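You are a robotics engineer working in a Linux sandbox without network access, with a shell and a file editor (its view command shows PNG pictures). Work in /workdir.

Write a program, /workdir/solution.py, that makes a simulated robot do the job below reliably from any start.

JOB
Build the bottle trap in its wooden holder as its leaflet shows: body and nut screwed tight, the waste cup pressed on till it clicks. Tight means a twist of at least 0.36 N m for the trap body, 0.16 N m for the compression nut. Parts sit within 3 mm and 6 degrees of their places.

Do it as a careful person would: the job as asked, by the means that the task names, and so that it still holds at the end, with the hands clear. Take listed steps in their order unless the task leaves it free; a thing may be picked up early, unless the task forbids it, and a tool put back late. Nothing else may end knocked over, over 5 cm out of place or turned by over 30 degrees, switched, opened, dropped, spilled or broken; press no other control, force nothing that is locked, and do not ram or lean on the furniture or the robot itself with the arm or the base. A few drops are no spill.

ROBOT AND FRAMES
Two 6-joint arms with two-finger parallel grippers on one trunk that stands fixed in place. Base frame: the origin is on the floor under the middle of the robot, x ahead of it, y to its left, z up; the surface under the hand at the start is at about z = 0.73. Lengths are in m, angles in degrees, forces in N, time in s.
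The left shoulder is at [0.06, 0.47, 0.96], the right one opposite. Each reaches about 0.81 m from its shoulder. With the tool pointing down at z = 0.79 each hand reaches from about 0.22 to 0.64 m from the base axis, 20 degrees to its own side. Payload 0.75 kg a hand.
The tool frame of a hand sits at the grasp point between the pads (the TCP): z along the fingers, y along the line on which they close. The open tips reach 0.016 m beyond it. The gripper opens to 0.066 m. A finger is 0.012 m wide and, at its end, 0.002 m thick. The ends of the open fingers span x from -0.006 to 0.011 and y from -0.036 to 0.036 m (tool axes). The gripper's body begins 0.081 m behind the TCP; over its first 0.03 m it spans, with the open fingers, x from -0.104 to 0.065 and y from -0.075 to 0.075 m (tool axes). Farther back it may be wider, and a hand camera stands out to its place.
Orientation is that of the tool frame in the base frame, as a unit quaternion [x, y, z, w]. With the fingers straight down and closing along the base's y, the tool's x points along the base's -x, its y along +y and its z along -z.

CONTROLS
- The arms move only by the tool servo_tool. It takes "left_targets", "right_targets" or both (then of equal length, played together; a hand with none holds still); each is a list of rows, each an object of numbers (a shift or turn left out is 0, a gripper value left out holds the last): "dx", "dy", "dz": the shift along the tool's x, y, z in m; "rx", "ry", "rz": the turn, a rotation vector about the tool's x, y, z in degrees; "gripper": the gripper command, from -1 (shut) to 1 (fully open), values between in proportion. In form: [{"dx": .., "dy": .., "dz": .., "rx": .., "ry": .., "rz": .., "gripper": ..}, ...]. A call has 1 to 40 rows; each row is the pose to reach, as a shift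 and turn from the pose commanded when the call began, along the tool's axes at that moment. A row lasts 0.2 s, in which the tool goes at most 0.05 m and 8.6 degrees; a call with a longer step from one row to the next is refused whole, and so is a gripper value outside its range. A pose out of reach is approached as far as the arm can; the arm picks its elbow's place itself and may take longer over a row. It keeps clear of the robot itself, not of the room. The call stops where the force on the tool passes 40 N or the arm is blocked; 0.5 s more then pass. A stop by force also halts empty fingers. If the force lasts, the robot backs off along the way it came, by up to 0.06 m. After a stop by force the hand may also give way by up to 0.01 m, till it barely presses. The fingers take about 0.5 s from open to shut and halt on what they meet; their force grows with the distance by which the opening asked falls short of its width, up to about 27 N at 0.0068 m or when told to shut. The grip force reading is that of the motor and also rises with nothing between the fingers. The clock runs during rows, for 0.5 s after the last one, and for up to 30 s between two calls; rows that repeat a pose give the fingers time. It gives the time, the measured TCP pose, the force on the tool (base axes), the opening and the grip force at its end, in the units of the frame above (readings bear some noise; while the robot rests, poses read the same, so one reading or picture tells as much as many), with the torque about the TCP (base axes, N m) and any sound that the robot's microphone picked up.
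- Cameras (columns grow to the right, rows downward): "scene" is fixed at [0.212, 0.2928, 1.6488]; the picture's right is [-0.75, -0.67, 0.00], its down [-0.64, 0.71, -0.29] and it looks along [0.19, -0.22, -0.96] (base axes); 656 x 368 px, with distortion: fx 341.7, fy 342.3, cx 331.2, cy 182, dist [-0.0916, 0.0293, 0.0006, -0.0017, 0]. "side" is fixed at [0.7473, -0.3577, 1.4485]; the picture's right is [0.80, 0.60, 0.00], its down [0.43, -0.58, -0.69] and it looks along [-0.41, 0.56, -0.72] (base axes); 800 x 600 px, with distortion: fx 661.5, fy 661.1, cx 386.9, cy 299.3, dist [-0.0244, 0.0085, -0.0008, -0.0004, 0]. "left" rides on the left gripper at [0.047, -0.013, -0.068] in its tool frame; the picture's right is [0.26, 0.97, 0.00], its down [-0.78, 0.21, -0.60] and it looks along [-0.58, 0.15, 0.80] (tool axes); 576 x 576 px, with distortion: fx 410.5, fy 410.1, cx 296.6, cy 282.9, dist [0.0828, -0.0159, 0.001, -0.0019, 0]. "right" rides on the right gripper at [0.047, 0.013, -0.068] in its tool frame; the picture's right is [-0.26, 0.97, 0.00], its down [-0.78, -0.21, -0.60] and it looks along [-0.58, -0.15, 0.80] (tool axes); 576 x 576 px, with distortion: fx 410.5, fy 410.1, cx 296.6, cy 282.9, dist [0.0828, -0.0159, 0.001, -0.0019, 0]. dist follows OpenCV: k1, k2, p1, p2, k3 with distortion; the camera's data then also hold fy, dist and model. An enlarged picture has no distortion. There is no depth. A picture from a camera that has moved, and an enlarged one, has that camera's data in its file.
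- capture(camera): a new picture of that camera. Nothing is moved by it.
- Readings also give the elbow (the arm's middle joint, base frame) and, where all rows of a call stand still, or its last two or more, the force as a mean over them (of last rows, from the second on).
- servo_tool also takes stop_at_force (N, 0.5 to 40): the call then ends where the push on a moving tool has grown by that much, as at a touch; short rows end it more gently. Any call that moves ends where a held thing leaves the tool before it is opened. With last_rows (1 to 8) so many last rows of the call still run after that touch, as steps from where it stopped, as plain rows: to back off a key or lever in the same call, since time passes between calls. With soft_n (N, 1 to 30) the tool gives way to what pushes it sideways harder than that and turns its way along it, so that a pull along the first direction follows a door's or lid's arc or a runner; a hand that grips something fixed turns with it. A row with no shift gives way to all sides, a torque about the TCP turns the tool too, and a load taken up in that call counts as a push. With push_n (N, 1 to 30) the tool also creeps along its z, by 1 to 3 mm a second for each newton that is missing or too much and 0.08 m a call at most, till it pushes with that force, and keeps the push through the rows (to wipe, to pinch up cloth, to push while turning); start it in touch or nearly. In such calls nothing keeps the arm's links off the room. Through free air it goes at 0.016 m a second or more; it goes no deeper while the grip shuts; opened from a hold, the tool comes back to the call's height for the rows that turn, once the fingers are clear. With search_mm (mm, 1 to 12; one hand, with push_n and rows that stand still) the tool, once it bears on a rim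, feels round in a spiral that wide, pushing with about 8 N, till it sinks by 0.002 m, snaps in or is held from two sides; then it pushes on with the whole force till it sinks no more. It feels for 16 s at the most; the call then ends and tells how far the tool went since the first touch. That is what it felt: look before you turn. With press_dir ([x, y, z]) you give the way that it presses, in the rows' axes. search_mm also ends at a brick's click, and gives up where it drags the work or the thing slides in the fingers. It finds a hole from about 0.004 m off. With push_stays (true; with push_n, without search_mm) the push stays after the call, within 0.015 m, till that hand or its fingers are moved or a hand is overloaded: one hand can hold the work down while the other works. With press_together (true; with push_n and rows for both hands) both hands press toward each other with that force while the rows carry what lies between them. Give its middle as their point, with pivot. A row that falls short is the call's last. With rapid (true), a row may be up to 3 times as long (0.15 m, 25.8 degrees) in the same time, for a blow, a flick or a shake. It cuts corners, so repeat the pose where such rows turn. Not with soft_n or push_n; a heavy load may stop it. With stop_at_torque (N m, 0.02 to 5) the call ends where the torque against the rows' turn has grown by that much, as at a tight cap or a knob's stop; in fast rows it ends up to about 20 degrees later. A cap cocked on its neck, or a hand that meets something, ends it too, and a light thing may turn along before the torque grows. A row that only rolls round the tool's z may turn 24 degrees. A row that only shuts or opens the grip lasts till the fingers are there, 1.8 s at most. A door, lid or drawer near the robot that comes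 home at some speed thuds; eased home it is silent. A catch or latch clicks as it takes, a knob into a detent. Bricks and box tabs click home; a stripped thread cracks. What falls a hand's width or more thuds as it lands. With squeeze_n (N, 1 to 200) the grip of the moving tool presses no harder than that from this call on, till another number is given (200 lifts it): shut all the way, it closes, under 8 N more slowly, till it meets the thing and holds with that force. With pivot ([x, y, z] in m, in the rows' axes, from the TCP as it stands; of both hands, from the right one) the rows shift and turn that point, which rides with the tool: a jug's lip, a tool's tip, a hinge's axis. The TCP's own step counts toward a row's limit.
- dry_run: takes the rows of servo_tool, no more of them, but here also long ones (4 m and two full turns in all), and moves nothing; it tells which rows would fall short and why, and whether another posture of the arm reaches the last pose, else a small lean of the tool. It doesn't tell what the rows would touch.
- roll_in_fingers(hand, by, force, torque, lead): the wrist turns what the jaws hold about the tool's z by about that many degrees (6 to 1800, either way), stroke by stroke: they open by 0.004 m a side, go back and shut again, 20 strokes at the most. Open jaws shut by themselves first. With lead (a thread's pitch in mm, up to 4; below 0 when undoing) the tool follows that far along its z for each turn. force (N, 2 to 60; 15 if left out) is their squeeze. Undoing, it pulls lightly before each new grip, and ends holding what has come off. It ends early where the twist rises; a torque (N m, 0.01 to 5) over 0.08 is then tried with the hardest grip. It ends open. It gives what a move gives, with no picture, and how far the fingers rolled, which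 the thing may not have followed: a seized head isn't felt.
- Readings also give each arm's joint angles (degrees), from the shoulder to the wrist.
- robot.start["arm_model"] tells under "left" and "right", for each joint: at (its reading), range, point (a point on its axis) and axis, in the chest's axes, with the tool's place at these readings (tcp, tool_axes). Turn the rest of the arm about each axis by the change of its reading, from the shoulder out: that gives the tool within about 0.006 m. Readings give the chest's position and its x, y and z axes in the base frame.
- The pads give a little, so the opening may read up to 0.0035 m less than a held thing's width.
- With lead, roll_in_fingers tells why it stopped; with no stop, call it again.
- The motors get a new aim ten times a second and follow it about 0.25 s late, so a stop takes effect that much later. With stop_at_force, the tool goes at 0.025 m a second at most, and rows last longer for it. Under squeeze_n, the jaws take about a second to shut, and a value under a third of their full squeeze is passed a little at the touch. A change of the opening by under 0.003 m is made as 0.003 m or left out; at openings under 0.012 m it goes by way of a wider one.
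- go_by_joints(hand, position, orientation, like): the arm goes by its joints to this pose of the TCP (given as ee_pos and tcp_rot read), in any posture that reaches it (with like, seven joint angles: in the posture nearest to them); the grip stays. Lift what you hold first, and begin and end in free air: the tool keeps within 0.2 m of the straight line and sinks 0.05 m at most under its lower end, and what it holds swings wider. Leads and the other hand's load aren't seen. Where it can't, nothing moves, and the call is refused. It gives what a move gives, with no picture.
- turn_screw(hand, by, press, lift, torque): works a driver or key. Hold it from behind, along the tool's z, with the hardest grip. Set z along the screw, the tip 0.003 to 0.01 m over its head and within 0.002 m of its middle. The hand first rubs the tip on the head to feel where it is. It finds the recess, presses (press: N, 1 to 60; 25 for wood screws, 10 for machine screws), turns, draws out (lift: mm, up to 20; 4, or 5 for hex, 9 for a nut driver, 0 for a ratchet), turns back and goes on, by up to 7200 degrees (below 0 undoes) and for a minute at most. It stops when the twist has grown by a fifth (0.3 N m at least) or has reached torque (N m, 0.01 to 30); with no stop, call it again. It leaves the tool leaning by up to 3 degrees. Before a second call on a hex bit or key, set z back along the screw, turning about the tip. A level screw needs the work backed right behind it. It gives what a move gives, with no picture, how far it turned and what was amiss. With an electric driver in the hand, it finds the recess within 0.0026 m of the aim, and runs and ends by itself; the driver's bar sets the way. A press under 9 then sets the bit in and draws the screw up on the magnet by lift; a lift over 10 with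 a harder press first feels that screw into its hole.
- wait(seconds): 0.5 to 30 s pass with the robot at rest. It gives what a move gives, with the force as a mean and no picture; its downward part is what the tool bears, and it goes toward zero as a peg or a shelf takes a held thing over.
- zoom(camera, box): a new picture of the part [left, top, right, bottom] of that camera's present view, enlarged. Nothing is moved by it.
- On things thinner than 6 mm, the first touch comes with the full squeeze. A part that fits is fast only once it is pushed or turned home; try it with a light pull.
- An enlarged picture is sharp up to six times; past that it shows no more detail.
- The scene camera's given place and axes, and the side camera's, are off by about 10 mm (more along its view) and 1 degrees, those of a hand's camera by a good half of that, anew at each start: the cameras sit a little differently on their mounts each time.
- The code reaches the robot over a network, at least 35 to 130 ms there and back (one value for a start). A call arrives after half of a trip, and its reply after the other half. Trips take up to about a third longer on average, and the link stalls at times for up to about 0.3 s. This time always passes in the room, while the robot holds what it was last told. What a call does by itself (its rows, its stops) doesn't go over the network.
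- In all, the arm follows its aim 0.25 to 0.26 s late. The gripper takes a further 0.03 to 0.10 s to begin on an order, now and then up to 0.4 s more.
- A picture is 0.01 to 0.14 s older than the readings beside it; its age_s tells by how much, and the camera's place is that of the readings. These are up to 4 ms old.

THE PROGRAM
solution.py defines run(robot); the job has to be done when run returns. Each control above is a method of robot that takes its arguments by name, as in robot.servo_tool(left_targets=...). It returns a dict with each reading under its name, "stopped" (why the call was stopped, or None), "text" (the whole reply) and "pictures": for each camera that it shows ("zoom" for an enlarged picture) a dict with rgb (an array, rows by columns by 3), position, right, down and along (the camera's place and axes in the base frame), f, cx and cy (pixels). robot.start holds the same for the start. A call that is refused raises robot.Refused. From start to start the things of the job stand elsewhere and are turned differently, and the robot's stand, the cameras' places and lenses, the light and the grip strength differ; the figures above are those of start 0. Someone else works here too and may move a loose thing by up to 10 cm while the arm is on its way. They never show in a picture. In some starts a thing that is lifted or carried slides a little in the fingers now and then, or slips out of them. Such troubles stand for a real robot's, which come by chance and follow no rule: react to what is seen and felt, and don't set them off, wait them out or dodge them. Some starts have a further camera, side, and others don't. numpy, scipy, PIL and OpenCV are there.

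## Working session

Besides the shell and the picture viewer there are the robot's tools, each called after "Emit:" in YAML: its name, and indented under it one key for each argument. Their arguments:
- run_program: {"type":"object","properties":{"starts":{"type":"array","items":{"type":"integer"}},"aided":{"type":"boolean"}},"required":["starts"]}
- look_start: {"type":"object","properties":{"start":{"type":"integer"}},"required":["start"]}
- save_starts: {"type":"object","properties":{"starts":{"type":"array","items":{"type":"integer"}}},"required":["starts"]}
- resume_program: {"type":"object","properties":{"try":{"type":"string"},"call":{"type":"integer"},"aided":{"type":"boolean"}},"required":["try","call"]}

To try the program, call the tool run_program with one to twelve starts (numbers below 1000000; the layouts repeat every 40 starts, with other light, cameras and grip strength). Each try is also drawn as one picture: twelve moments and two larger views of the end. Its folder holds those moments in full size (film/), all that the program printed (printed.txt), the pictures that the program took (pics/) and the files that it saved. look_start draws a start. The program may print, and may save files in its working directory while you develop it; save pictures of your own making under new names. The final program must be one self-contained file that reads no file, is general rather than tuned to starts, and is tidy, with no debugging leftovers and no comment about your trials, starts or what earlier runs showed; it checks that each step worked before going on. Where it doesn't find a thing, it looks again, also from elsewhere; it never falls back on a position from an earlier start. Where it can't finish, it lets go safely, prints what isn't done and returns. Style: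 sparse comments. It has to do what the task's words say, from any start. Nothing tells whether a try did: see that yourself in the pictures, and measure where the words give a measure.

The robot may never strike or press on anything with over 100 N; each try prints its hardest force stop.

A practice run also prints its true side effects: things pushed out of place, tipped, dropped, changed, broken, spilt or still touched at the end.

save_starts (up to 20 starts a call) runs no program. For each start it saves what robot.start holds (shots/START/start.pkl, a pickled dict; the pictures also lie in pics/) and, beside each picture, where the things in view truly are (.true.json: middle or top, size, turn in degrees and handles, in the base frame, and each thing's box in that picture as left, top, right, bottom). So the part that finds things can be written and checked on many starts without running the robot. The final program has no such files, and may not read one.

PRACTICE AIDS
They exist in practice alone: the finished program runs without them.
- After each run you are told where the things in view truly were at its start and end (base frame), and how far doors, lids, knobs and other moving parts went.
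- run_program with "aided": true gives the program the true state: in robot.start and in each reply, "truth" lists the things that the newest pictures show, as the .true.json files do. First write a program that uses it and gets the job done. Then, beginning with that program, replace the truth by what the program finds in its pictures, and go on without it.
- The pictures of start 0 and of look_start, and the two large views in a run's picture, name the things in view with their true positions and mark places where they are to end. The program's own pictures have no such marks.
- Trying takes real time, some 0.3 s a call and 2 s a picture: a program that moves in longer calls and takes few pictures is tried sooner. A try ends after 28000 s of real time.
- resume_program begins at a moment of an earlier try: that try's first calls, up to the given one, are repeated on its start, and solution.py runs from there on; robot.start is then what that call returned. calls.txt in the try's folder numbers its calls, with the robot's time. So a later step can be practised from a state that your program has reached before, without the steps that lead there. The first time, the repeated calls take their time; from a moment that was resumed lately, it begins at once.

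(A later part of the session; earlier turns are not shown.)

```bash
cd /workdir && cat src/p2_arm.py src/p3_hand.py
```

```text
from p0_geo import *


# -------------------------------------------------------------------- arms

class Arm:
    """One arm: kinematics with a learnt error model, and motion that allows for joint friction."""

    JOINTS = [0, 1, 3, 4, 5, 6]
    # joint offsets, sag, base shift and turn, camera shift and turn
    SPREAD = np.r_[np.array([0.5, 0.5, 0.5, 3, 1.5, 1]) * DEG, [0.3 * DEG] * 3, 20 * MM, 20 * MM, 6 * MM, 0.1 * DEG, 0.1 * DEG, 2 * DEG,
                   [0.5 * MM] * 3, [0.4 * DEG] * 3]

    def __init__(self, robot, side):
        self.robot, self.side = robot, side
        self.sign = 1 if side == 'left' else -1
        model = robot.start['arm_model'][side]
        points = apply(pose(np.array(robot.start['chest axes']).T, robot.start['chest position']),
                       np.vstack([model['point'], model['tcp']]))
        self.shoulder = points[1]
        self.upper, self.fore, self.hand = (norm(points[b] - points[a]) for a, b in ((1, 3), (3, 5), (5, 7)))
        rise = points[3] - points[1]
        self.mirror = np.where([1, 0, 0, 1, 0, 1], -np.sign(model['axis'][0][2]), 1)
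        waist, pitch = np.radians(model['at'][:2]) * self.mirror[:2]
        self.bend = np.arctan2(rise[0] * np.cos(waist) - rise[1] * np.sin(waist), rise[2]) - pitch
        self.limits = np.radians(model['range'])[self.JOINTS]
        self.error = np.zeros(len(self.SPREAD))
        right, along = np.array([0.2564 * self.sign, 0.9666, 0]), np.array([-0.5779, 0.1531 * self.sign, 0.8016])
        self.mount = pose(Rotation.from_matrix(np.c_[right, np.cross(along, right), along]).as_matrix(),
                          [0.0476, -0.0126 * self.sign, -0.0683])
        self.sightings, self.sounds = [], ''
        self.trim = np.zeros(6)
        self.read(robot.start)
        self.sync()

    # kinematics

    def chain(self, q):
        """Elbow, wrist and tool frames of the ideal arm."""
        q = np.moveaxis(np.asarray(q), -1, 0)
        elbow = shift(*self.shoulder) @ spin(2, -q[0]) @ spin(1, q[1] + self.bend) @ shift(z=self.upper)
        wrist = elbow @ spin(1, q[2] - self.bend) @ shift(z=self.fore) @ spin(2, -q[3])
        return elbow, wrist, wrist @ spin(1, q[4]) @ spin(2, -q[5]) @ shift(z=self.hand)

    def ideal(self, q):
        return self.chain(q)[2]

    def ideal_joints(self, T):
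        w = T[..., :3, 3] - self.hand * T[..., :3, 2] - self.shoulder
        d = norm(w, axis=-1)
        knee = np.arccos(np.clip((d ** 2 - self.upper ** 2 - self.fore ** 2) / (2 * self.upper * self.fore), -1, 1))
        q0, q2 = -heading(w), knee + self.bend
        q1 = (np.arccos(w[..., 2] / d) - self.bend
              - np.arctan2(self.fore * np.sin(knee), self.upper + self.fore * np.cos(knee)))
        R = spin(1, -q1 - q2) @ spin(2, q0) @ T
        return np.stack([q0, q1, q2, -heading(R[..., 2]), lean_of(R), -np.arctan2(R[..., 2, 1], -R[..., 2, 0])], -1)

    def levers(self, q):
        """How far out the elbow, the wrist and the tool are from the shoulder."""
        out = spin(2, -np.asarray(q)[..., 0])[..., :3, 0]
        return [((T[..., :3, 3] - self.shoulder) * out).sum(-1) for T in self.chain(q)]

    def offsets(self, q, error):
        e, w, t = self.levers(q)
        zero = 0 * e
        return error[:6] + np.stack([zero, error[6] * (e + w + t), error[7] * (w + t - 2 * e), zero,
                                     error[8] * 3 * (t - w), zero], -1)

    def stand(self, error):
        return shift(*self.shoulder) @ twist(error[9:15]) @ shift(*-self.shoulder)

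    def tool_at(self, q, error=None):
        error = self.error if error is None else error
        return self.stand(error) @ self.ideal(q + self.offsets(q, error))

    def joints_for(self, T):
        q = self.ideal_joints(inv(self.stand(self.error)) @ T)
        return q - self.offsets(q, self.error)

    def reaches(self, q, margin=1.5 * DEG):
        inside = ((q > self.limits[:, 0] + margin) & (q < self.limits[:, 1] - margin)).all(-1)
        return (inside & (q[..., 2] > self.bend + 14 * DEG) & (q[..., 2] < 140 * DEG) & (np.abs(q[..., 3]) < 110 * DEG)
                & (q[..., 4] > 8 * DEG))

    def jacobian(self, q, point=(0, 0, 0)):
        T = self.ideal(q + np.vstack([np.zeros(6), 1e-6 * np.eye(6)])) @ shift(*point)
        return np.c_[T[1:, :3, 3] - T[0, :3, 3], rotvec(T[1:, :3, :3] @ T[0, :3, :3].T)].T / 1e-6

    @property
    def tool(self):
        return self.tool_at(self.q)

    @property
    def camera(self):
        return self.mount @ twist(self.error[15:])

    def calibrate(self, loose=False):
        """Fits the error model to all sightings; loose: the camera's place on the hand is not yet known."""
        q, seen, place, weight = (np.array(column) for column in zip(*self.sightings))
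        spread = self.SPREAD.copy()
        spread[15:18] *= 12 if loose else 1

        def misfit(x):
            error = x * spread
            D = inv(place) @ self.tool_at(q, error) @ self.mount @ twist(error[15:]) @ inv(seen) @ place
            return np.r_[np.einsum('nij,nj->ni', weight, untwist(D)).ravel(), x]

        self.error = least_squares(misfit, self.error / spread, loss='soft_l1' if loose else 'cauchy').x * spread

    # readings

    def read(self, reply):
        self.reply = reply
        self.sounds += str(reply.get('heard', ''))
        self.width = reply[self.side + '_grip_width']
        T = pose(Rotation.from_quat(reply[self.side + '_tcp_rot']).as_matrix(), reply[self.side + '_ee_pos'])
        q = np.radians(reply[self.side + '_joint angles'])[self.JOINTS] * self.mirror
        F, scale = self.ideal(q), np.r_[[0.15 * MM] * 3, [0.05 * DEG] * 3]
        J = self.jacobian(q) / scale[:, None]
        gap = np.r_[T[:3, 3] - F[:3, 3], rotvec(T[:3, :3] @ F[:3, :3].T)] / scale
        self.q = q + np.linalg.solve(J.T @ J + np.eye(6) / (0.05 * DEG) ** 2, J.T @ gap)
        return reply

    # motion

    def friction(self, q):
        """How far the command has to lead each joint to move it backward (row 0) or forward (row 1)."""
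        e, w, t = self.levers(q)
        side = 0.39 * np.sin(q[1] + q[2]) * np.sin(q[3]) * np.sin(q[4])
        back = [-0.17, -0.6 - 2.6 * e - 3.1 * w, -0.8, side - 0.18, -0.25 - 1.5 * (t - w), -0.2]
        forth = [0.15, 0.44 - 0.9 * e - 0.55 * w - 0.5 * t, 0.04, side + 0.18, 0.25 - 1.5 * (t - w), 0.2]
        return np.radians([back, forth]) + self.trim

    def sync(self):
        """Sets the command afresh, in the middle of the friction band: it drifts, and a stop leaves it unknown."""
        self.aim = self.q + self.friction(self.q).mean(0)
        T = self.ideal(self.aim)
        with suppress(self.robot.Refused):
            self.read(self.robot.go_by_joints(hand=self.side, position=T[:3, 3].tolist(),
                                              orientation=Rotation.from_matrix(T[:3, :3]).as_quat().tolist(),
                                              like=np.insert(self.q * self.mirror / DEG, 2, 0).tolist()))

    def row_size(self, path):
        """How many rows each step of a joint path is worth."""
        T = self.ideal(path)
        steps = untwist(inv(T[:-1]) @ T[1:])
        return np.maximum(norm(steps[:, :3], axis=1) / (45 * MM), norm(steps[:, 3:], axis=1) / (8.2 * DEG))

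    def send(self, aims, grip=None):
        """Plays joint commands as rows of servo_tool."""
        aims = np.vstack([self.aim, aims])
        aims = np.vstack([np.linspace(a, b, int(size) + 2)[1:]
                          for a, b, size in zip(aims, aims[1:], self.row_size(aims))])
        for first in range(0, len(aims), 40):
            steps = untwist(inv(self.ideal(self.aim)) @ self.ideal(aims[first:first + 40]))
            rows = [dict(zip(('dx', 'dy', 'dz', 'rx', 'ry', 'rz'), np.r_[d[:3], d[3:] / DEG].tolist())) for d in steps]
            if grip is not None:
                rows = [dict(row, gripper=float(np.clip(grip / 0.033 - 1, -1, 1))) for row in rows]
            reply = self.read(self.robot.servo_tool(**{self.side + '_targets': rows}))
            self.aim = aims[first + len(rows) - 1].copy()
            halt = reply['stopped'] or next((key for key in reply if key.startswith(self.side + ' hand')), None)
            if halt:
                self.sync()
                raise Trouble('the %s arm was stopped: %s' % (self.side, halt))

    def follow(self, path, grip=None):
        """Takes the joints along a path, the command leading each by its friction."""
        at, lead, way, aims = self.q.copy(), self.aim - self.q, np.zeros(6), []
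        for q in path:
            moving = np.abs(q - at) > 0.04 * DEG
            way = np.where(moving, np.sign(q - at), way)
            band = self.friction(q)
            wanted = np.where(way > 0, band[1], np.where(way < 0, band[0], np.clip(lead, *band)))
            if np.abs(wanted - lead).max() > 0.5 * DEG:
                aims += [at + (lead + wanted) / 2, at + wanted]
            lead, at = wanted, np.where(moving, q, at)
            aims.append(at + lead)
        self.send(aims + aims[-1:], grip)

    def line(self, T, step=15 * MM, grip=None):
        A = self.tool
        count = int(max(norm(T[:3, 3] - A[:3, 3]) / step, norm(rotvec(T[:3, :3] @ A[:3, :3].T)) / (5 * DEG))) + 1
        self.follow(self.joints_for(np.array([between(A, T, (k + 1) / count) for k in range(count)])), grip)

    def paced(self, path, slowness=1):
        """Points of a fine joint path that lie a row apart."""
        sizes = np.maximum(1.25 * self.row_size(path), np.abs(np.diff(path, axis=0)).max(1) / (9 * DEG))
        gone = np.r_[0, np.cumsum(sizes * slowness + 1e-9)]
        stops = np.linspace(0, gone[-1], int(gone[-1]) + 2)[1:]
        return np.array([np.interp(stops, gone, joint) for joint in path.T]).T
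from p1_vision import *
from p2_arm import *


# ------------------------------------------------------------------- hands

OPEN = 66 * MM
LEAD = 2 * MM
JAM = 0.45
TIPS = np.array([3.6, 0, 14.7]) * MM
PADS = shift(*TIPS)


def screwed(T, centre, angles):
    """A pose after clockwise turns down the thread about an upright axis."""
    poses = shift(*centre) @ spin(2, -angles) @ shift(*-centre) @ T
    poses[..., 2, 3] -= LEAD * angles / (2 * np.pi)
    return poses


def frame_in(lens, camera, point, radius):
    """The zoom box that shows a ball round a point."""
    size, X = np.array(lens['rgb'].shape[1::-1]), apply(inv(camera), point)
    half = size / 2 * np.clip(2 * radius * lens['f'] / X[2] / size.min(), 1 / 6, 1)
    middle = np.clip(X[:2] / X[2] * lens['f'] + [lens['cx'], lens['cy']], half, size - half)
    return np.r_[middle - half, middle + half].tolist()


class Hand(Arm):
    """An arm with its gripper and camera."""

    STIFFNESS = np.array([118, 126, 196, 33, 86, 20.0])

    def __init__(self, robot, side):
        super().__init__(robot, side)
        self.lens, self.load, self.backdrop = robot.start['pictures'][side], None, None

    def look(self, point=None, radius=None, screens=()):
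        camera = self.tool @ self.camera
        if point is None:
            picture = self.robot.capture(camera=self.side)['pictures'][self.side]
        else:
            box = frame_in(self.lens, camera, point, radius)
            picture = self.robot.zoom(camera=self.side, box=box)['pictures']['zoom']
        view = View(picture, camera, [(finger_solids(self.width), self.tool)] + list(screens))
        view.backdrop = self.backdrop = view.backdrop if self.backdrop is None else self.backdrop
        return view

    def find_mount(self, views):
        """Places the camera on the hand by where it sees the open fingers."""
        rgb = np.median([view.rgb for view in views], 0).astype(np.uint8)
        view = View(dict({key: self.lens[key] for key in ('position', 'right', 'down', 'along', 'f', 'cx', 'cy')},
                         rgb=rgb), self.camera)
        spread = [5 * MM] * 3 + [0.5 * DEG] * 3
        found = max((search(view, finger_outline(self.width), shift(z=z * MM), spread, 10 * MM)
                     for z in range(-12, 13, 3)), key=lambda found: found.score)
        self.mount = inv(found.pose) @ self.camera if found.score > 0.8 else self.camera
        self.error[15:] = 0

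    def sight(self, q, view, found, place):
        """Notes where the camera was, from its view of a fixed thing whose place is known."""
        seen = place @ inv(found.pose) @ view.camera
        cover = inv(found.information + np.eye(6)) + np.diag([0.2 * MM] * 3 + [0.08 * DEG] * 3) ** 2
        self.sightings.append((q, seen, place, np.linalg.cholesky(inv(cover)).T))

    def grip(self, width):
        self.relax()
        self.send([self.aim] * 2, width)

    def relax(self):
        """Centres the command in the friction band, so that the arm doesn't creep."""
        middle = self.q + self.friction(self.q).mean(0)
        self.send([(self.aim + middle) / 2, middle])

    def miss(self, T, point):
        return apply(self.tool, point) - apply(T, point)

    def steer(self, T, point, weights=(1, 1, 1)):
        """Goes to a pose nearby, and trims the command by what is still missing there."""
        self.line(T)
        gap = np.r_[-self.miss(T, point) * weights, rotvec(T[:3, :3] @ self.tool[:3, :3].T)]
        J = self.jacobian(self.q, point)
        self.trim = np.clip(self.trim + 0.3 * np.linalg.solve(J.T @ J + 1e-3 * np.eye(6), J.T @ gap),
                            -0.5 * DEG, 0.5 * DEG)

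    def settle(self, T, point=TIPS, within=0.6 * MM, slack=2.5 * MM, tries=6):
        """Centres a point of the tool over its place in a pose; its height is corrected only beyond some slack."""
        for _ in range(tries):
            miss = self.miss(T, point)
            off = abs(miss[2]) > slack
            if norm(miss[:2]) < within and not off:
                break
            self.steer(shift(z=np.clip(miss[2] - 0.4 * MM, -0.7 * slack, 0.4 * slack)) @ T, point, (1, 1, 0.5 * off))

    def lower(self, T, point=TIPS, step=2.5 * MM, patience=3, feel=0.0):
        """Lets the tool down to a pose in small steps; where it is held up, it feels about. Returns what is left."""
        lowest, stalls = self.miss(T, point)[2], 0
        while lowest > 0 and stalls < patience:
            aside = feel * np.sqrt(max(stalls - 1, 0)) * np.array([np.cos(2.4 * stalls), np.sin(2.4 * stalls)])
            height = max(lowest - step, -0.5 * MM) - min(stalls, 3) * MM
            self.steer(shift(*aside, height) @ T, point, (1, 1, 0))
            height = self.miss(T, point)[2]
            lowest, stalls = min(lowest, height), 0 if height < lowest - 0.7 * MM else stalls + 1
        return lowest

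    def bear_down(self, T, force):
        """Presses the fingertips down with a force, keeping them in line with a pose."""
        q = self.joints_for(shift(z=self.miss(T, TIPS)[2]) @ T)
        lead, band = -force * self.jacobian(q, TIPS)[2] / self.STIFFNESS, self.friction(q)
        lead += band.mean(0) + np.clip(lead / (0.3 * DEG), -1, 1) * (band[1] - band[0]) / 2
        self.send(np.linspace(self.aim, q + lead, 4)[[1, 2, 3, 3]])
        return norm(self.reply[self.side + '_wrist_force'])

    def twist(self):
        """The clockwise torque of the last joint."""
        wrench = np.r_[self.reply[self.side + '_wrist_force'], self.reply[self.side + '_torque']]
        return self.jacobian(self.q)[:, 5] @ wrench

    def wind(self, T, centre, angle, free, step, torque):
        """Turns a gripped screw part till it resists, in small steps past a free angle. Returns angle and torque."""
        gone = reached = 0
        while gone < angle and reached <= torque:
            loose = gone + 15 * DEG < free
            last, gone = gone, min(gone + (15 * DEG if loose else step), angle)
            angles = np.linspace(last, gone, int((gone - last) / (6 * DEG)) + 2)[1:]
            self.follow(self.joints_for(screwed(T, centre, angles)))
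            reached = self.twist()
            if loose and reached < JAM:
                reached = 0
        return gone, reached
```

```bash
cd /workdir && cat src/p4_survey.py src/p5_plan.py
```

```text
from p3_hand import *


# ------------------------------------------------------------------ survey

CORNER, EXTENT = np.array([0.86, 0.5]), np.array([0.7, 1.0])
PARTS = ('bowl', 'bowl seal', 'body', 'tube', 'tube seal', 'nut', 'cup', 'strainer')
SEALS = ('bowl seal', 'tube seal')
SUPPORTS = ('holder', 'seal rest', 'tube stand')


def lying(height, roll=0, slope=0):
    return shift(z=height * MM) @ spin(1, np.pi / 2 - slope * DEG) @ spin(2, roll * DEG)


# The ways in which a thing may rest on the table, each with the turn after which it looks the same.
RESTS = dict({name: [(np.eye(4), 0)] for name in SHAPES}, **{
    'holder': [(np.eye(4), 180)], 'seal rest': [(np.eye(4), 180)], 'tube stand': [(np.eye(4), 90)],
    'body': [(np.eye(4), 360), (lying(29.5, 77), 360), (lying(29.5, -77), 360)],
    'tube': [(np.eye(4), 0), (lying(16, 0, 3.5), 360)]})


# A circle (radius, height) on each thing, and how much lighter and how much redder than the table it is there.
WHITE, GREY, BLACK = ((0.3, 2), (-0.55, -0.12)), ((-0.35, 0.45), (-0.55, -0.12)), ((-2, -0.1), (-0.55, -0.15))
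BLUE, WOOD = ((-1.5, 1), (-2, -0.45)), ((0, 0.6), (-0.05, 0.4))
SKINS = {'bowl': (22.5, 60, WHITE), 'bowl seal': (27.3, 4, BLACK), 'body': (20, 45, WHITE), 'tube': (14.3, 104, GREY),
         'tube seal': (18.4, 6, BLUE), 'nut': (21, 24, WHITE), 'cup': (28, 39, GREY), 'strainer': (3, 28.8, GREY),
         'tank cap': (8, 18, BLACK), 'drip dish': (34, 16, BLUE), 'bristle head': (20, 28, WOOD),
         'tube stand': (24, 10, WOOD)}


def from_above(views, cell):
    """Joins views from one point into one that looks straight down."""
    def lens(view):
        return np.array([[view.f, 0, view.centre[0]], [0, view.f, view.centre[1]], [0, 0, 1]]) @ view.camera[:3, :3].T

    eye, (rows, columns) = views[0].eye, (EXTENT / cell).astype(int)
    cy, cx = (CORNER - eye[:2]) / cell
    plan = dict(position=eye, right=[0, -1, 0], down=[-1, 0, 0], along=[0, 0, -1], f=(eye[2] - TABLE) / cell,
                cx=cx, cy=cy)
    flat, canvas = View(dict(plan, rgb=np.zeros((1, 1, 3), np.uint8))), np.zeros((rows, columns, 4), np.uint8)
    for view in views:
        rgb = cv2.GaussianBlur(view.rgb, (0, 0), max(0.1, 0.4 * (view.f / flat.f - 1)))
        tile = cv2.warpPerspective(np.dstack([rgb, view.valid]), lens(flat) @ inv(lens(view)), (columns, rows))
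        canvas = np.where(tile[..., 3:] > 0, tile, canvas)
    return View(dict(plan, rgb=canvas[..., :3].copy(), valid=canvas[..., 3].copy()), screens=views[0].screens)


def ballot(view, shape, T, cell):
    """For each place of a thing on the table, the share of its level edges that a view from above shows."""
    eye = apply(inv(T), UP)
    P, D = (np.vstack(column) for column in zip(*(solid.edges(eye, 6 * MM) for solid in shape)))
    keep = np.abs(D @ T[2, :3]) < 0.5
    for solid in shape:
        keep &= ~solid.blocks(P, eye)
    P, D = apply(shift(*CORNER, TABLE) @ T, P[keep]), D[keep] @ T[:3, :3].T * [1, 1, 0]
    size, votes = tuple((EXTENT[::-1] / cell).astype(int)), 0
    for k, (x, y), z in zip(view.directions(P, D), view.pixels(P), P[:, 2]):
        scale = cell * view.f / (view.eye[2] - z)
        votes += cv2.warpAffine(view.ridges[k], np.array([[scale, 0, x], [0, scale, y]]), size,
                                flags=cv2.WARP_INVERSE_MAP | cv2.INTER_NEAREST)
    return votes / len(P)


def loose_spread(T, rise=4 * MM):
    """How unsure the pose of a resting thing is, in its own axes."""
    upward = np.abs(T[2, :3]) > 0.7
    return np.r_[np.where(upward, rise, 6 * MM), np.where(upward, 0.15, 0.004 if upward[2] else 0.08)]


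def tone_of(view, name, T):
    """How much lighter and how much redder than the table a thing is where its colour should show."""
    (radius, z, _), a = SKINS[name], np.arange(24) * np.pi / 12
    P = apply(T, np.c_[radius * np.cos(a), radius * np.sin(a), 0 * a + z] * MM)
    seen = view.open_to(P, view.screens)
    x, y = np.clip(view.pixels(P[seen] if seen.any() else P), 0, view.size - 1).round().astype(int).T
    return (np.median(view.tones[y, x], 0) - view.backdrop)[:2]


def coloured(view, name, T):
    return all(low < value < high for value, (low, high) in zip(tone_of(view, name, T), SKINS[name][2]))


def merit(view, name, found):
    """How well a match agrees with a view from above, in its edges and in its colour."""
    score = found.score * min(1, found.share / 0.7)
    return score * (1 if name not in SKINS or coloured(view, name, found.pose) else 0.65)


def identify(view, name, starts, spread, span):
    """The best match of a part near some guesses in a close view, and its worth."""
    def worth(found, view):
        return found.score * min(1, found.share / 0.25) * (name not in SEALS or coloured(view, name, found.pose))

    shape, rough = SHAPES[name], view.shrunk(norm(apply(starts[0], MIDDLE[name]) - view.eye) / (0.4 * MM))
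    matches = sorted((search(rough, shape, T, spread, span, count=2) for T in starts), key=lambda found: -worth(found, rough))
    matches = [fit([rough], shape, found.pose, spread, (6, 3)) for found in matches[:4]]
    found = max((fit([view], shape, found.pose, spread, (6, 4, 3)) for found in matches), key=lambda found: worth(found, view))
    return found.pose, worth(found, view)


def candidates(coarse, fine, name, rise=6 * MM, cell=2.5 * MM):
    """Matches of a thing anywhere on the table."""
    for rest, period in RESTS[name]:
        poses = [spin(2, a * DEG) @ shift(*-apply(rest, MIDDLE[name])[:2]) @ rest
                 for a in range(-period // 2, period // 2, 10) or [0]]
        votes = np.array([ballot(coarse, SHAPES[name], T, cell) for T in poses])
        for x, y in peaks(votes.max(0), 4 if period else 10, 6):
            low = np.maximum([y - 4, x - 4], 0)
            near = votes[:, low[0]:y + 5, low[1]:x + 5]
            for k in np.argsort(-near.max((1, 2)))[:1 + len(poses) // 12]:
                cells = low + np.unravel_index(near[k].argmax(), near[k].shape)
                T = shift(*CORNER - cell * cells, TABLE) @ poses[k]
                yield fit([fine], SHAPES[name], T, loose_spread(T, rise), (8, 4, 3))


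def find_leaflet(view):
    """The foot of the leaflet is a long straight step from dark wood to pale card."""
    cell, tones = (view.eye[2] - TABLE) / view.f, view.tones[..., 0] - view.tones[..., 1]
    pale = np.clip((tones - view.backdrop[0] + view.backdrop[1]) / 0.5, 0, 1) * view.valid
    before = cv2.dilate(np.maximum(pale, 1.0 - view.valid), np.ones((12, 1)), anchor=(0, 0))
    foot, half = np.roll(pale, 1, 0) - np.roll(before, -1, 0), int(0.21 / cell)
    best = 0.3, None
    for yaw in np.arange(-15, 15.1, 0.5) * DEG:
        line, across = np.zeros((101, 2 * half + 1), np.float32), np.arange(-half, half + 1)
        line[np.round(50 - across * np.tan(yaw)).astype(int), half + across] = 1 / len(across)
        _, strength, _, (x, y) = cv2.minMaxLoc(cv2.filter2D(foot, -1, line, borderType=cv2.BORDER_CONSTANT))
        if strength > best[0]:
            best = strength, shift(*CORNER - cell * np.array([y, x]), TABLE) @ spin(2, yaw)
    return best[1]


class World:
    """Where the things are. Its frame is the scene camera's, set right by the holder; the arms are fitted to it."""

    def __init__(self, robot):
        self.robot, self.things, self.fixed = robot, {}, ['holder']
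        self.lens = robot.start['pictures']['scene']
        self.camera = View(self.lens).given

    def stacked(self, name):
        """Whether a part is on the holder or on what has been built there."""
        return (name in PARTS and name in self.things
                and norm((apply(self.things[name], MIDDLE[name]) - self.things['holder'][:3, 3])[:2]) < 35 * MM)

    def screens(self):
        return [(SHAPES[name], self.things[name]) for name in PARTS if self.stacked(name)]

    def overview(self):
        """Enlarged pictures from the scene camera that together cover the table."""
        view = View(self.lens, self.camera)
        middle = self.things.get('holder', np.eye(4))[1, 3]
        x, y = np.mgrid[0.2:0.76:0.02, -0.34 if self.things else -0.46:0.38 if self.things else 0.46:0.02]
        u = np.clip(view.pixels(np.c_[x.ravel(), y.ravel() + middle, 0 * x.ravel() + TABLE]), 0, view.size)
        box = view.size / np.clip((view.eye[2] - TABLE) / view.f / (0.6 * MM), 1, 6)
        columns, rows = (np.linspace(low, high - size, int((high - low) / size / 0.97) + 1)
                         for low, high, size in zip(u.min(0), u.max(0), box))
        return [self.robot.zoom(camera='scene', box=np.r_[a, b, [a, b] + box].tolist())['pictures']['zoom']
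                for a in columns for b in rows if ((u > [a, b]) & (u < [a, b] + box)).all(1).sum() > 3]

    def survey(self):
        pictures = self.overview()
        if 'holder' not in self.things:
            views = [View(picture, self.camera) for picture in pictures]
            fine = from_above(views, 0.6 * MM)
            found = max(candidates(from_above(views, 1.3 * MM), fine, 'holder', 30 * MM),
                        key=lambda found: merit(fine, 'holder', found))
            found = fit([fine], SHAPES['holder'], found.pose, [0.03] * 3 + [0.012, 0.012, 0.05], (6, 4, 3))
            if merit(fine, 'holder', found) < 0.55:
                raise Trouble('the holder is not to be seen')
            place = found.pose[:3, 3] + self.camera[:3, 2] * (TABLE - found.pose[2, 3]) / self.camera[2, 2]
            self.things['holder'] = shift(*place) @ spin(2, heading(found.pose[:3, 0]))
            self.camera = self.things['holder'] @ inv(found.pose) @ self.camera
        return self.take_in([View(picture, self.camera, self.screens()) for picture in pictures],
                            [name for name in SHAPES if name not in ('holder', 'leaflet') and not self.stacked(name)])

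    def take_in(self, views, names):
        """Places those of some loose things that the views show, and returns their names."""
        fine, coarse = from_above(views, 0.6 * MM), from_above(views, 1.3 * MM)
        if 'leaflet' not in self.things and find_leaflet(coarse) is not None:
            self.things['leaflet'] = find_leaflet(coarse)
        matches, seen = [], {}
        for name in names:
            T = self.things.get(name)
            found = [] if T is None else [fit([fine], SHAPES[name], T, loose_spread(T), (8, 4, 3))]
            if not found or merit(fine, name, found[0]) < 0.66:
                found += candidates(coarse, fine, name)
            matches += [(merit(fine, name, match), name, match.pose) for match in found]
        taken = np.zeros_like(fine.valid)

        def claim(name, T):
            if name not in SUPPORTS:
                cv2.fillConvexPoly(taken, cv2.convexHull(fine.pixels(apply(T, CORNERS[name])).astype(np.int32)), 1)

        for name in self.things.keys() - {'leaflet', *names}:
            if not self.stacked(name):
                claim(name, self.things[name])
        for score, name, T in sorted(matches, key=lambda match: -match[0] - 0.3 * (match[1] in PARTS)):
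            middle = apply(T, MIDDLE[name])
            x, y = np.clip(fine.pixels(middle), 0, fine.size - 1).astype(int)
            barred = any(self.gap(middle[None], other) < 0 for other in ('leaflet', 'holder') if other in self.things)
            if score > 0.54 and name not in seen and not barred and (name in SUPPORTS or not taken[y, x]):
                seen[name] = T
                claim(name, T)
        for name in sorted(seen, key=lambda name: name not in SUPPORTS):
            self.things[name] = self.grounded(name, seen[name], fine.eye)
        return set(seen)

    def grounded(self, name, T, eye):
        """Moves a pose along the sight line until the thing rests on the table or on what lies under it."""
        sight = eye - apply(T, MIDDLE[name])
        T = shift(*sight / sight[2] * (TABLE - apply(T, CORNERS[name])[:, 2].min())) @ T
        under = [] if name in SUPPORTS else [other for other in SUPPORTS if other in self.things]
        for _ in range(28):
            foot = apply(shift(z=0.3 * MM) @ T, CORNERS[name] * [0.8, 0.8, 1])
            if all(self.gap(foot, other).min() > 0 for other in under):
                break
            T = shift(*sight / sight[2] * 0.5 * MM) @ T
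        return T

    def gap(self, P, name):
        P = apply(inv(self.things[name]), P)
        return np.min([solid.gap(P) for solid in SHAPES[name][:3]], 0)
from p4_survey import *


# ---------------------------------------------------------------- planning

TURNS = spin(2, np.arange(36) * 10 * DEG)
BACK = 45 * MM


class Hold:
    """A way to hold a part (mm): pads at a height on its axis or aside on its wall, fingers pitched from the axis."""

    def __init__(self, height, width, pitches, aside=0, frame=np.eye(4)):
        self.height, self.width, self.opening = height * MM, width * MM, min(width * MM + 12 * MM, OPEN)
        self.pitches = np.radians(np.array(pitches))
        rise = 5 * np.abs(np.sin(self.pitches)) * bool(aside)
        poses = [[TURNS @ shift(0, side * aside * MM, (height + up) * MM) @ spin(1, np.pi - pitch)
                  for side in ((1, -1) if aside else (1,))] for pitch, up in zip(self.pitches, rise)]
        self.poses = frame @ np.reshape(poses, (len(pitches), -1, 4, 4)) @ inv(PADS)


def backed(T, distance=BACK):
    """Tool poses drawn back along the fingers, or straight up where the camera is on the lower side."""
    way = unit(np.stack([np.minimum(T[..., 2, 0], 0), 0 * T[..., 2, 1], np.minimum(T[..., 2, 2], -0.4)], -1))
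    T = T.copy()
    T[..., :3, 3] += distance * np.einsum('...ij,...j->...i', T[..., :3, :3], way)
    return T


def pitches(least, most):
    return [pitch for pitch in range(-most, most + 1, 10) if abs(pitch) >= least]


# The first hold of each part is the one by which it is fitted; the others serve to set it down elsewhere.
HOLDS = {'bowl': [Hold(51.5, 49, range(20, 71, 10)), Hold(51.5, 49, range(-70, 11, 10))],
         'bowl seal': [Hold(2.5, 4.3, pitches(0, 30), 27.35)],
         'body': [Hold(73.5, 41.8, pitches(0, 70)), Hold(73.5, 41.8, pitches(80, 90)), Hold(9, 59.2, pitches(90, 160)),
                  Hold(45, 35, pitches(0, 80), frame=OUTLET)],
         'tube': [Hold(94, 32, pitches(0, 70)), Hold(45, 32, pitches(50, 130)), Hold(15, 32, pitches(110, 180))],
         'tube seal': [Hold(2.7, 4.1, pitches(0, 30), 18.45)],
         'nut': [Hold(13, 53.4, pitches(0, 60))],
         'cup': [Hold(33, 60, pitches(0, 60))],
         'strainer': [Hold(23.5, 13.7, pitches(0, 40)), Hold(24.5, 13.7, pitches(50, 70))]}

NECK, BARREL, KNURL = Hold(73.5, 41.8, pitches(0, 30)), Hold(48, 58, pitches(0, 30)), Hold(13, 53.4, pitches(0, 30))
STRADDLES = {'bowl seal': Hold(63, 52, pitches(0, 30)), 'tube seal': Hold(108, 35.5, pitches(0, 30))}
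POKE = Hold(42, 0, pitches(0, 20))

# Each part's place: the thing it goes onto, and the heights on that thing (mm) at which the part's foot is
# when the two meet, when it comes to rest, and when it is home.
Seat = namedtuple('Seat', 'on mouth rest home')
SEATS = {'bowl': Seat('holder', 24, 8.5, 8.5), 'bowl seal': Seat('bowl', 60, 43.8, 43.8),
         'body': Seat('bowl', 60, 52.7, 47.5), 'tube': Seat('body', 80, 15.3, 15.3),
         'tube seal': Seat('tube', 105, 67.8, 67.8), 'nut': Seat('tube', 84, 59.5, 54.5),
         'cup': Seat('tube', 105, 92.5, 91), 'strainer': Seat('cup', 37, 23.4, 23.4)}

# The leaflet has the outlet on the right, and the body gets tight 913 degrees after its thread takes.
OUTLET_AT_FIRST = (-90 + 913) * DEG
OUTLET_AMISS = 20


def hand_balls(opening, sign):
    """Balls (x, y, z, radius) that stand for a gripper in the tool frame."""
    balls = []
    for back in (0, 5, 11, 18, 26, 35, 45, 56, 68, 80):
        t, margin = min(back / 68, 1), min(back / 12, 2.5)
        xs, ys = np.linspace(-1.5 - 24 * t, 8.5 + 16 * t, 2 if back < 20 else 3), (6 * t, 2.5 + 0.42 * back)
        balls += [(x, side * (opening / MM / 2 + y), 16.3 - back, margin) for x in xs for y in ys for side in (-1, 1)]
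    balls += [(x, y, z, 12) for x in (-31, 24) for y in np.linspace(-69, 69, 9) for z in (-75, -102)]
    balls += [(-3, y, z, 12) for y in (-69, 69) for z in (-75, -102)]
    balls += [(x, -13 * sign, z, 15) for x in (40, 52) for z in (-75, -88)]
    balls += [(x, y, z, 14) for x, z in ((-64, -108), (-88, -103), (-105, -118), (-100, -138)) for y in (-16, 0, 16)]
    return np.array(balls + [(0, 0, z, 46) for z in (-135, -165, -195)]) * MM


class Planner(World):
    """Finds poses and ways in which an arm keeps clear of the things."""

    def gaps(self, hand, q, opening, but=(), load=None):
        """For each posture, how far the arm and its load (name, pose in the tool) stay from each thing."""
        balls = hand_balls(opening, hand.sign)
        if load:
            balls = np.vstack([balls, np.pad(apply(load[1], CORNERS[load[0]][::3]), ((0, 0), (0, 1)))])
        elbow, wrist, _ = (T[:, None, :3, 3] for T in hand.chain(q))
        forearm = apply(hand.stand(hand.error), wrist + np.linspace(0, 0.6, 5)[:, None] * (elbow - wrist))
        P = np.concatenate([apply(hand.tool_at(q), balls[:, :3]), forearm], 1)
        radius = np.r_[balls[:, 3], [45 * MM] * 5]
        unseen = np.abs(P[..., 1] - self.things['holder'][1, 3]) > 0.44
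        gaps = {'table': (P[..., 2] - radius - TABLE - 0.11 * unseen).min(1),
                'platform': (np.maximum(P[..., 0] - hand.error[9] - 0.188, P[..., 2] - 0.842) - radius).min(1)}
        for name in self.things.keys() - set(but):
            offset = P - apply(self.things[name], MIDDLE[name])
            near = np.einsum('ijk,ijk->ij', offset, offset) < (RADIUS[name] + radius + 40 * MM) ** 2
            each = np.ones(near.shape)
            each[near] = self.gap(P[near], name)
            gaps[name] = (each - radius).min(1)
        return gaps

    def clearance(self, hand, q, opening=OPEN, but=(), load=None):
        return np.min(list(self.gaps(hand, q, opening, but, load).values()), 0)

    def costs(self, hand, tools, opening, but, lift=0.0):
        """How awkward each tool pose is, also when drawn back or lifted; inf if it is impossible."""
        shape, tools = tools.shape[:-2], tools.reshape(-1, 4, 4)
        stages = [tools, backed(tools, BACK / 2), backed(tools)] + [shift(z=lift) @ tools] * (lift > 0)
        q = hand.joints_for(np.array(stages))
        able = hand.reaches(q).all(0) & (np.ptp(q, axis=0).max(1) < 50 * DEG)
        stretch, wrist = (q[..., 2].min(0) - hand.bend) / DEG, q[..., 4].min(0) / DEG
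        cost = (np.maximum(40 - stretch, 0) / 18) ** 2 + (np.maximum(42 - wrist, 0) / 16) ** 2
        cost += (q[0, :, 3] / (110 * DEG)) ** 2 + (q[0, :, 5] / (160 * DEG)) ** 8 + np.exp(q[0, :, 1] / DEG / 2 - 33.5)
        for stage in q:
            if able.any():
                for name, gap in self.gaps(hand, stage[able], opening, but).items():
                    least, ample = (0.2 * MM, 4 * MM) if name in ('table', 'seal rest') else (2 * MM, 12 * MM)
                    cost[able] += np.where(gap < least, np.inf, 3 * (np.maximum(ample - gap, 0) / (10 * MM)) ** 2)
                able &= np.isfinite(cost)
        return np.where(able, cost, np.inf).reshape(shape)

    def seat(self, name, height):
        """The upright pose of a part at a height (mm) on the thing that it goes onto."""
        turn = heading(self.things['holder'][:3, 0]) + OUTLET_AT_FIRST * (name == 'body')
        return shift(*apply(self.things[SEATS[name].on], height * MM * UP)) @ spin(2, turn)

    def seat_costs(self, hand, name, grasps):
        seat = SEATS[name]
        height = seat.mouth if name in SEALS else seat.rest
        return self.costs(hand, self.seat(name, height) @ grasps, HOLDS[name][0].opening, (name, seat.on),
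                          (seat.mouth - height + 25) * MM)

    def fitting_costs(self, name):
        """For each hand and grasp, how awkward it is to bring a part to its seat."""
        hold, tables = HOLDS[name][0], []
        for hand in self.hands:
            as_held = self.seat_costs(hand, name, hold.poses)
            turned = np.sort(as_held.reshape(len(hold.pitches), -1, 36))[..., 5 if name == 'bowl' else 1].repeat(36, 1)
            cost = np.minimum(as_held, turned + OUTLET_AMISS) if name == 'body' else turned
            tables.append(cost + (hold.pitches[:, None] / (45 * DEG)) ** 2)
        return tables

    def best_grasp(self, name, T, hold, onward, but=()):
        """The cheapest (cost, hand, hold, grasp) for a part at T, given each hand's costs of going on from there."""
        options = []
        for hand, later in zip(self.hands, onward):
            cost = later + np.zeros(hold.poses.shape[:2])
            able = np.isfinite(cost) & ((T @ hold.poses)[..., 2, 2] < -0.3)
            cost[~able] = np.inf
            if able.any():
                cost[able] += self.costs(hand, T @ hold.poses[able], hold.opening, [name, *but], BACK)
            options.append((cost.min(), hand, hold, hold.poses.reshape(-1, 4, 4)[cost.argmin()]))
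        return min(options, key=lambda option: option[0])

    def grasp_on(self, name, hold, onward):
        """The best grasp on a part where it is; one that hangs on the stack is taken by its highest side."""
        T = self.things[name]
        if not self.stacked(name):
            return self.best_grasp(name, T, hold, onward)
        heights = (T @ hold.poses @ PADS)[..., 2, 3]
        return self.best_grasp(name, T, hold, [cost + (heights.max(1, keepdims=True) - heights) / MM for cost in onward],
                               [SEATS[name].on])

    def direct_grasp(self, name):
        return self.grasp_on(name, HOLDS[name][0], self.fitting_costs(name))

    def any_grasp(self, name):
        return min((self.grasp_on(name, hold, [2 + 2 * (self.things[name] @ hold.poses)[..., 2, 2]] * 2)
                    for hold in HOLDS[name]), key=lambda option: option[0])

    @contextmanager
    def foreseeing(self, name, toward):
        """Builds the stack in thought until it is a part's turn, with the outlet toward a point."""
        things = dict(self.things)
        for part in PARTS[:PARTS.index(name)]:
            if part not in self.fixed:
                T = self.seat(part, SEATS[part].home)
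                self.things[part] = shift(*T[:3, 3]) @ spin(2, heading(toward - T[:3, 3]))
        try:
            yield
        finally:
            self.things = things

    def in_the_way(self, name):
        """Whether a part lies so near the holder that the growing stack would hit it or wall it in."""
        T = self.things[name]
        if norm((apply(T, MIDDLE[name]) - self.things['holder'][:3, 3])[:2]) > 0.15:
            return False
        with self.foreseeing(name, apply(T, MIDDLE[name])):
            P = apply(T, CORNERS[name])
            P = np.vstack([P, (P + np.roll(P, 16, 0)) / 2])
            hit = any(self.gap(P, part).min() < 12 * MM for part in PARTS[:PARTS.index(name)] if part not in self.fixed)
            later = self.any_grasp(name)[0]
        return hit or later > self.any_grasp(name)[0] + 3

    def free_spots(self, name):
        """Places on the table with room for a part, the roomiest first."""
        centre = self.things['holder'][:3, 3]
        x, y = np.mgrid[0.3:0.62:0.015, -0.24:0.241:0.015]
        P = np.c_[x.ravel(), y.ravel() + centre[1], 0 * x.ravel() + TABLE]
        room = np.min([self.gap(P + z * UP, other) for other in self.things if other != name
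                       for z in (5 * MM, 25 * MM, 60 * MM)] + [norm(P - centre, axis=1) - 70 * MM], 0)
        while room.max() > RADIUS[name] + 5 * MM:
            k = room.argmax()
            yield P[k], room[k] - RADIUS[name]
            room[norm(P - P[k], axis=1) < 50 * MM] = 0

    def station(self, hand, name, grasp, opening):
        """The best place on the table for a held part, and one from which it can be fitted if there is such."""
        tips = apply(grasp, hand_balls(opening, hand.sign)[:8, :3])

        def options_at(spot, room):
            for rest, _ in RESTS[name]:
                flat = abs(rest[2, 2]) < 0.7
                rest = shift(*-apply(rest, MIDDLE[name])[:2]) @ rest
                rolls = TURNS[::18] if flat and name != 'body' else TURNS[:1]
                places = (shift(*spot) @ TURNS[::3, None] @ rest @ rolls).reshape(-1, 4, 4)
                drop = np.clip(TABLE + MM - apply(places, tips)[..., 2].min(1), 0, 12 * MM)
                places[:, 2, 3] += drop
                cost = self.costs(hand, places @ grasp, opening, [name], BACK) + drop / MM + max(0, 2 - room / (20 * MM))
                yield from ((cost[k], places[k]) for k in np.argsort(cost)[:8 if flat or name == 'body' else 1] if cost[k] < np.inf)

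        options = sum(islice(filter(None, (list(options_at(*spot)) for spot in self.free_spots(name))), 6), [])
        if not options:
            raise Trouble('there is no place to set the %s down' % name)

        def total(option):
            with self.foreseeing(name, option[1][:3, 3]):
                return option[0] + min(self.best_grasp(name, option[1], HOLDS[name][0], onward)[0], 50)

        with self.foreseeing(name, hand.shoulder):
            onward = self.fitting_costs(name)
        return min(options, key=total)[1]

    def stroke(self, name, hold, span, allowed=True):
        """The best (hand, grasp, angle) for turning a part of the stack clockwise by up to span steps of 10 degrees."""
        best = np.inf, None, None, None
        for hand in self.hands:
            tools = shift(*self.things[name][:3, 3]) @ spin(2, heading(self.things[name][:3, 0])) @ hold.poses
            cost, q = self.costs(hand, tools, hold.opening, [name]), hand.joints_for(tools)
            cost += (hold.pitches[:, None] / (25 * DEG)) ** 2
            smooth = np.abs(q - np.roll(q, 1, 1)).max(2) < 30 * DEG
            total = np.where(allowed, cost, np.inf)
            for steps in range(1, span + 1):
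                total = total + np.where(np.roll(smooth, steps - 1, 1), np.roll(cost, steps, 1), np.inf)
                pitch, turn = np.unravel_index(total.argmin(), total.shape)
                worth = total.min() / (steps + 1) + 1.2 * span / steps
                if worth < best[0]:
                    best = worth, hand, hold.poses[pitch, turn], steps * 10 * DEG
        if best[1] is None:
            raise Trouble('no hand can turn the %s' % name)
        return best[1:]

    def route(self, hand, goal, opening):
        """Joint poses that lead to a goal over the things, slowly where there is little room."""
        low = np.maximum(hand.limits[:, 0] + DEG, [-9, -9, hand.bend + 12 * DEG, -9, 8 * DEG, -9])

        def exits(q):
            for back, rise in product((0, BACK), (0, 0.04, 0.08, 0.13, 0.2)):
                T = backed(hand.tool_at(q), back)
                stops = [T] * (back > 0) + [shift(z=rise) @ T] * (rise > 0)
                yield back + rise, [q] + [np.clip(hand.joints_for(S), low, hand.limits[:, 1] - DEG) for S in stops]

        best, but = (np.inf, None, None), hand.load[:1] if hand.load else ()
        for first, last in sorted(product(exits(hand.q), exits(goal)), key=lambda ways: ways[0][0] + ways[1][0]):
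            corners = first[1] + last[1][::-1]
            path = np.vstack([np.linspace(a, b, int(np.abs(b - a).max() / (2.5 * DEG)) + 3)
                              for a, b in zip(corners, corners[1:])])
            gap = self.clearance(hand, path, opening, but, hand.load)
            wanted = np.minimum(*(gap[k] + 0.08 * np.abs(path - path[k]).max(1) for k in (0, -1)))
            lack, danger = ((np.minimum(wanted, most) - gap).max() for most in (30 * MM, 6 * MM))
            if danger < 6 * MM and lack + 3 * danger < best[0]:
                best = lack + 3 * danger, path, gap
            if best[0] < 2 * MM:
                break
        if best[1] is None:
            raise Trouble('there is no clear way for the %s arm' % hand.side)
        return hand.paced(best[1], np.interp(best[2][1:], [10 * MM, 40 * MM], [3, 1]))

    def vantages(self, hand, point, distances, slants, lean, clear, count=1500):
        """Postures from which a hand's camera sees a point; slants and lean (degrees) bound sight line and fingers."""
        draw = np.random.default_rng(0).uniform
        R = pointing(draw(-np.pi, np.pi, count), draw(0, lean * DEG, count), draw(-np.pi, np.pi, count))
        sight = unit((R @ hand.camera)[:, :3, 2] + 0.35 * R[:, :3, 2])
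        R[:, :3, 3] = point - sight * draw(*distances, count)[:, None] - (R @ hand.camera)[:, :3, 3]
        q, slant = hand.joints_for(R), np.arccos(-sight[:, 2]) / DEG
        q = q[hand.reaches(q, 10 * DEG) & (q[:, 4] > 25 * DEG) & (slant > slants[0]) & (slant < slants[1])]
        return q[self.clearance(hand, q) > clear] if len(q) else q
```

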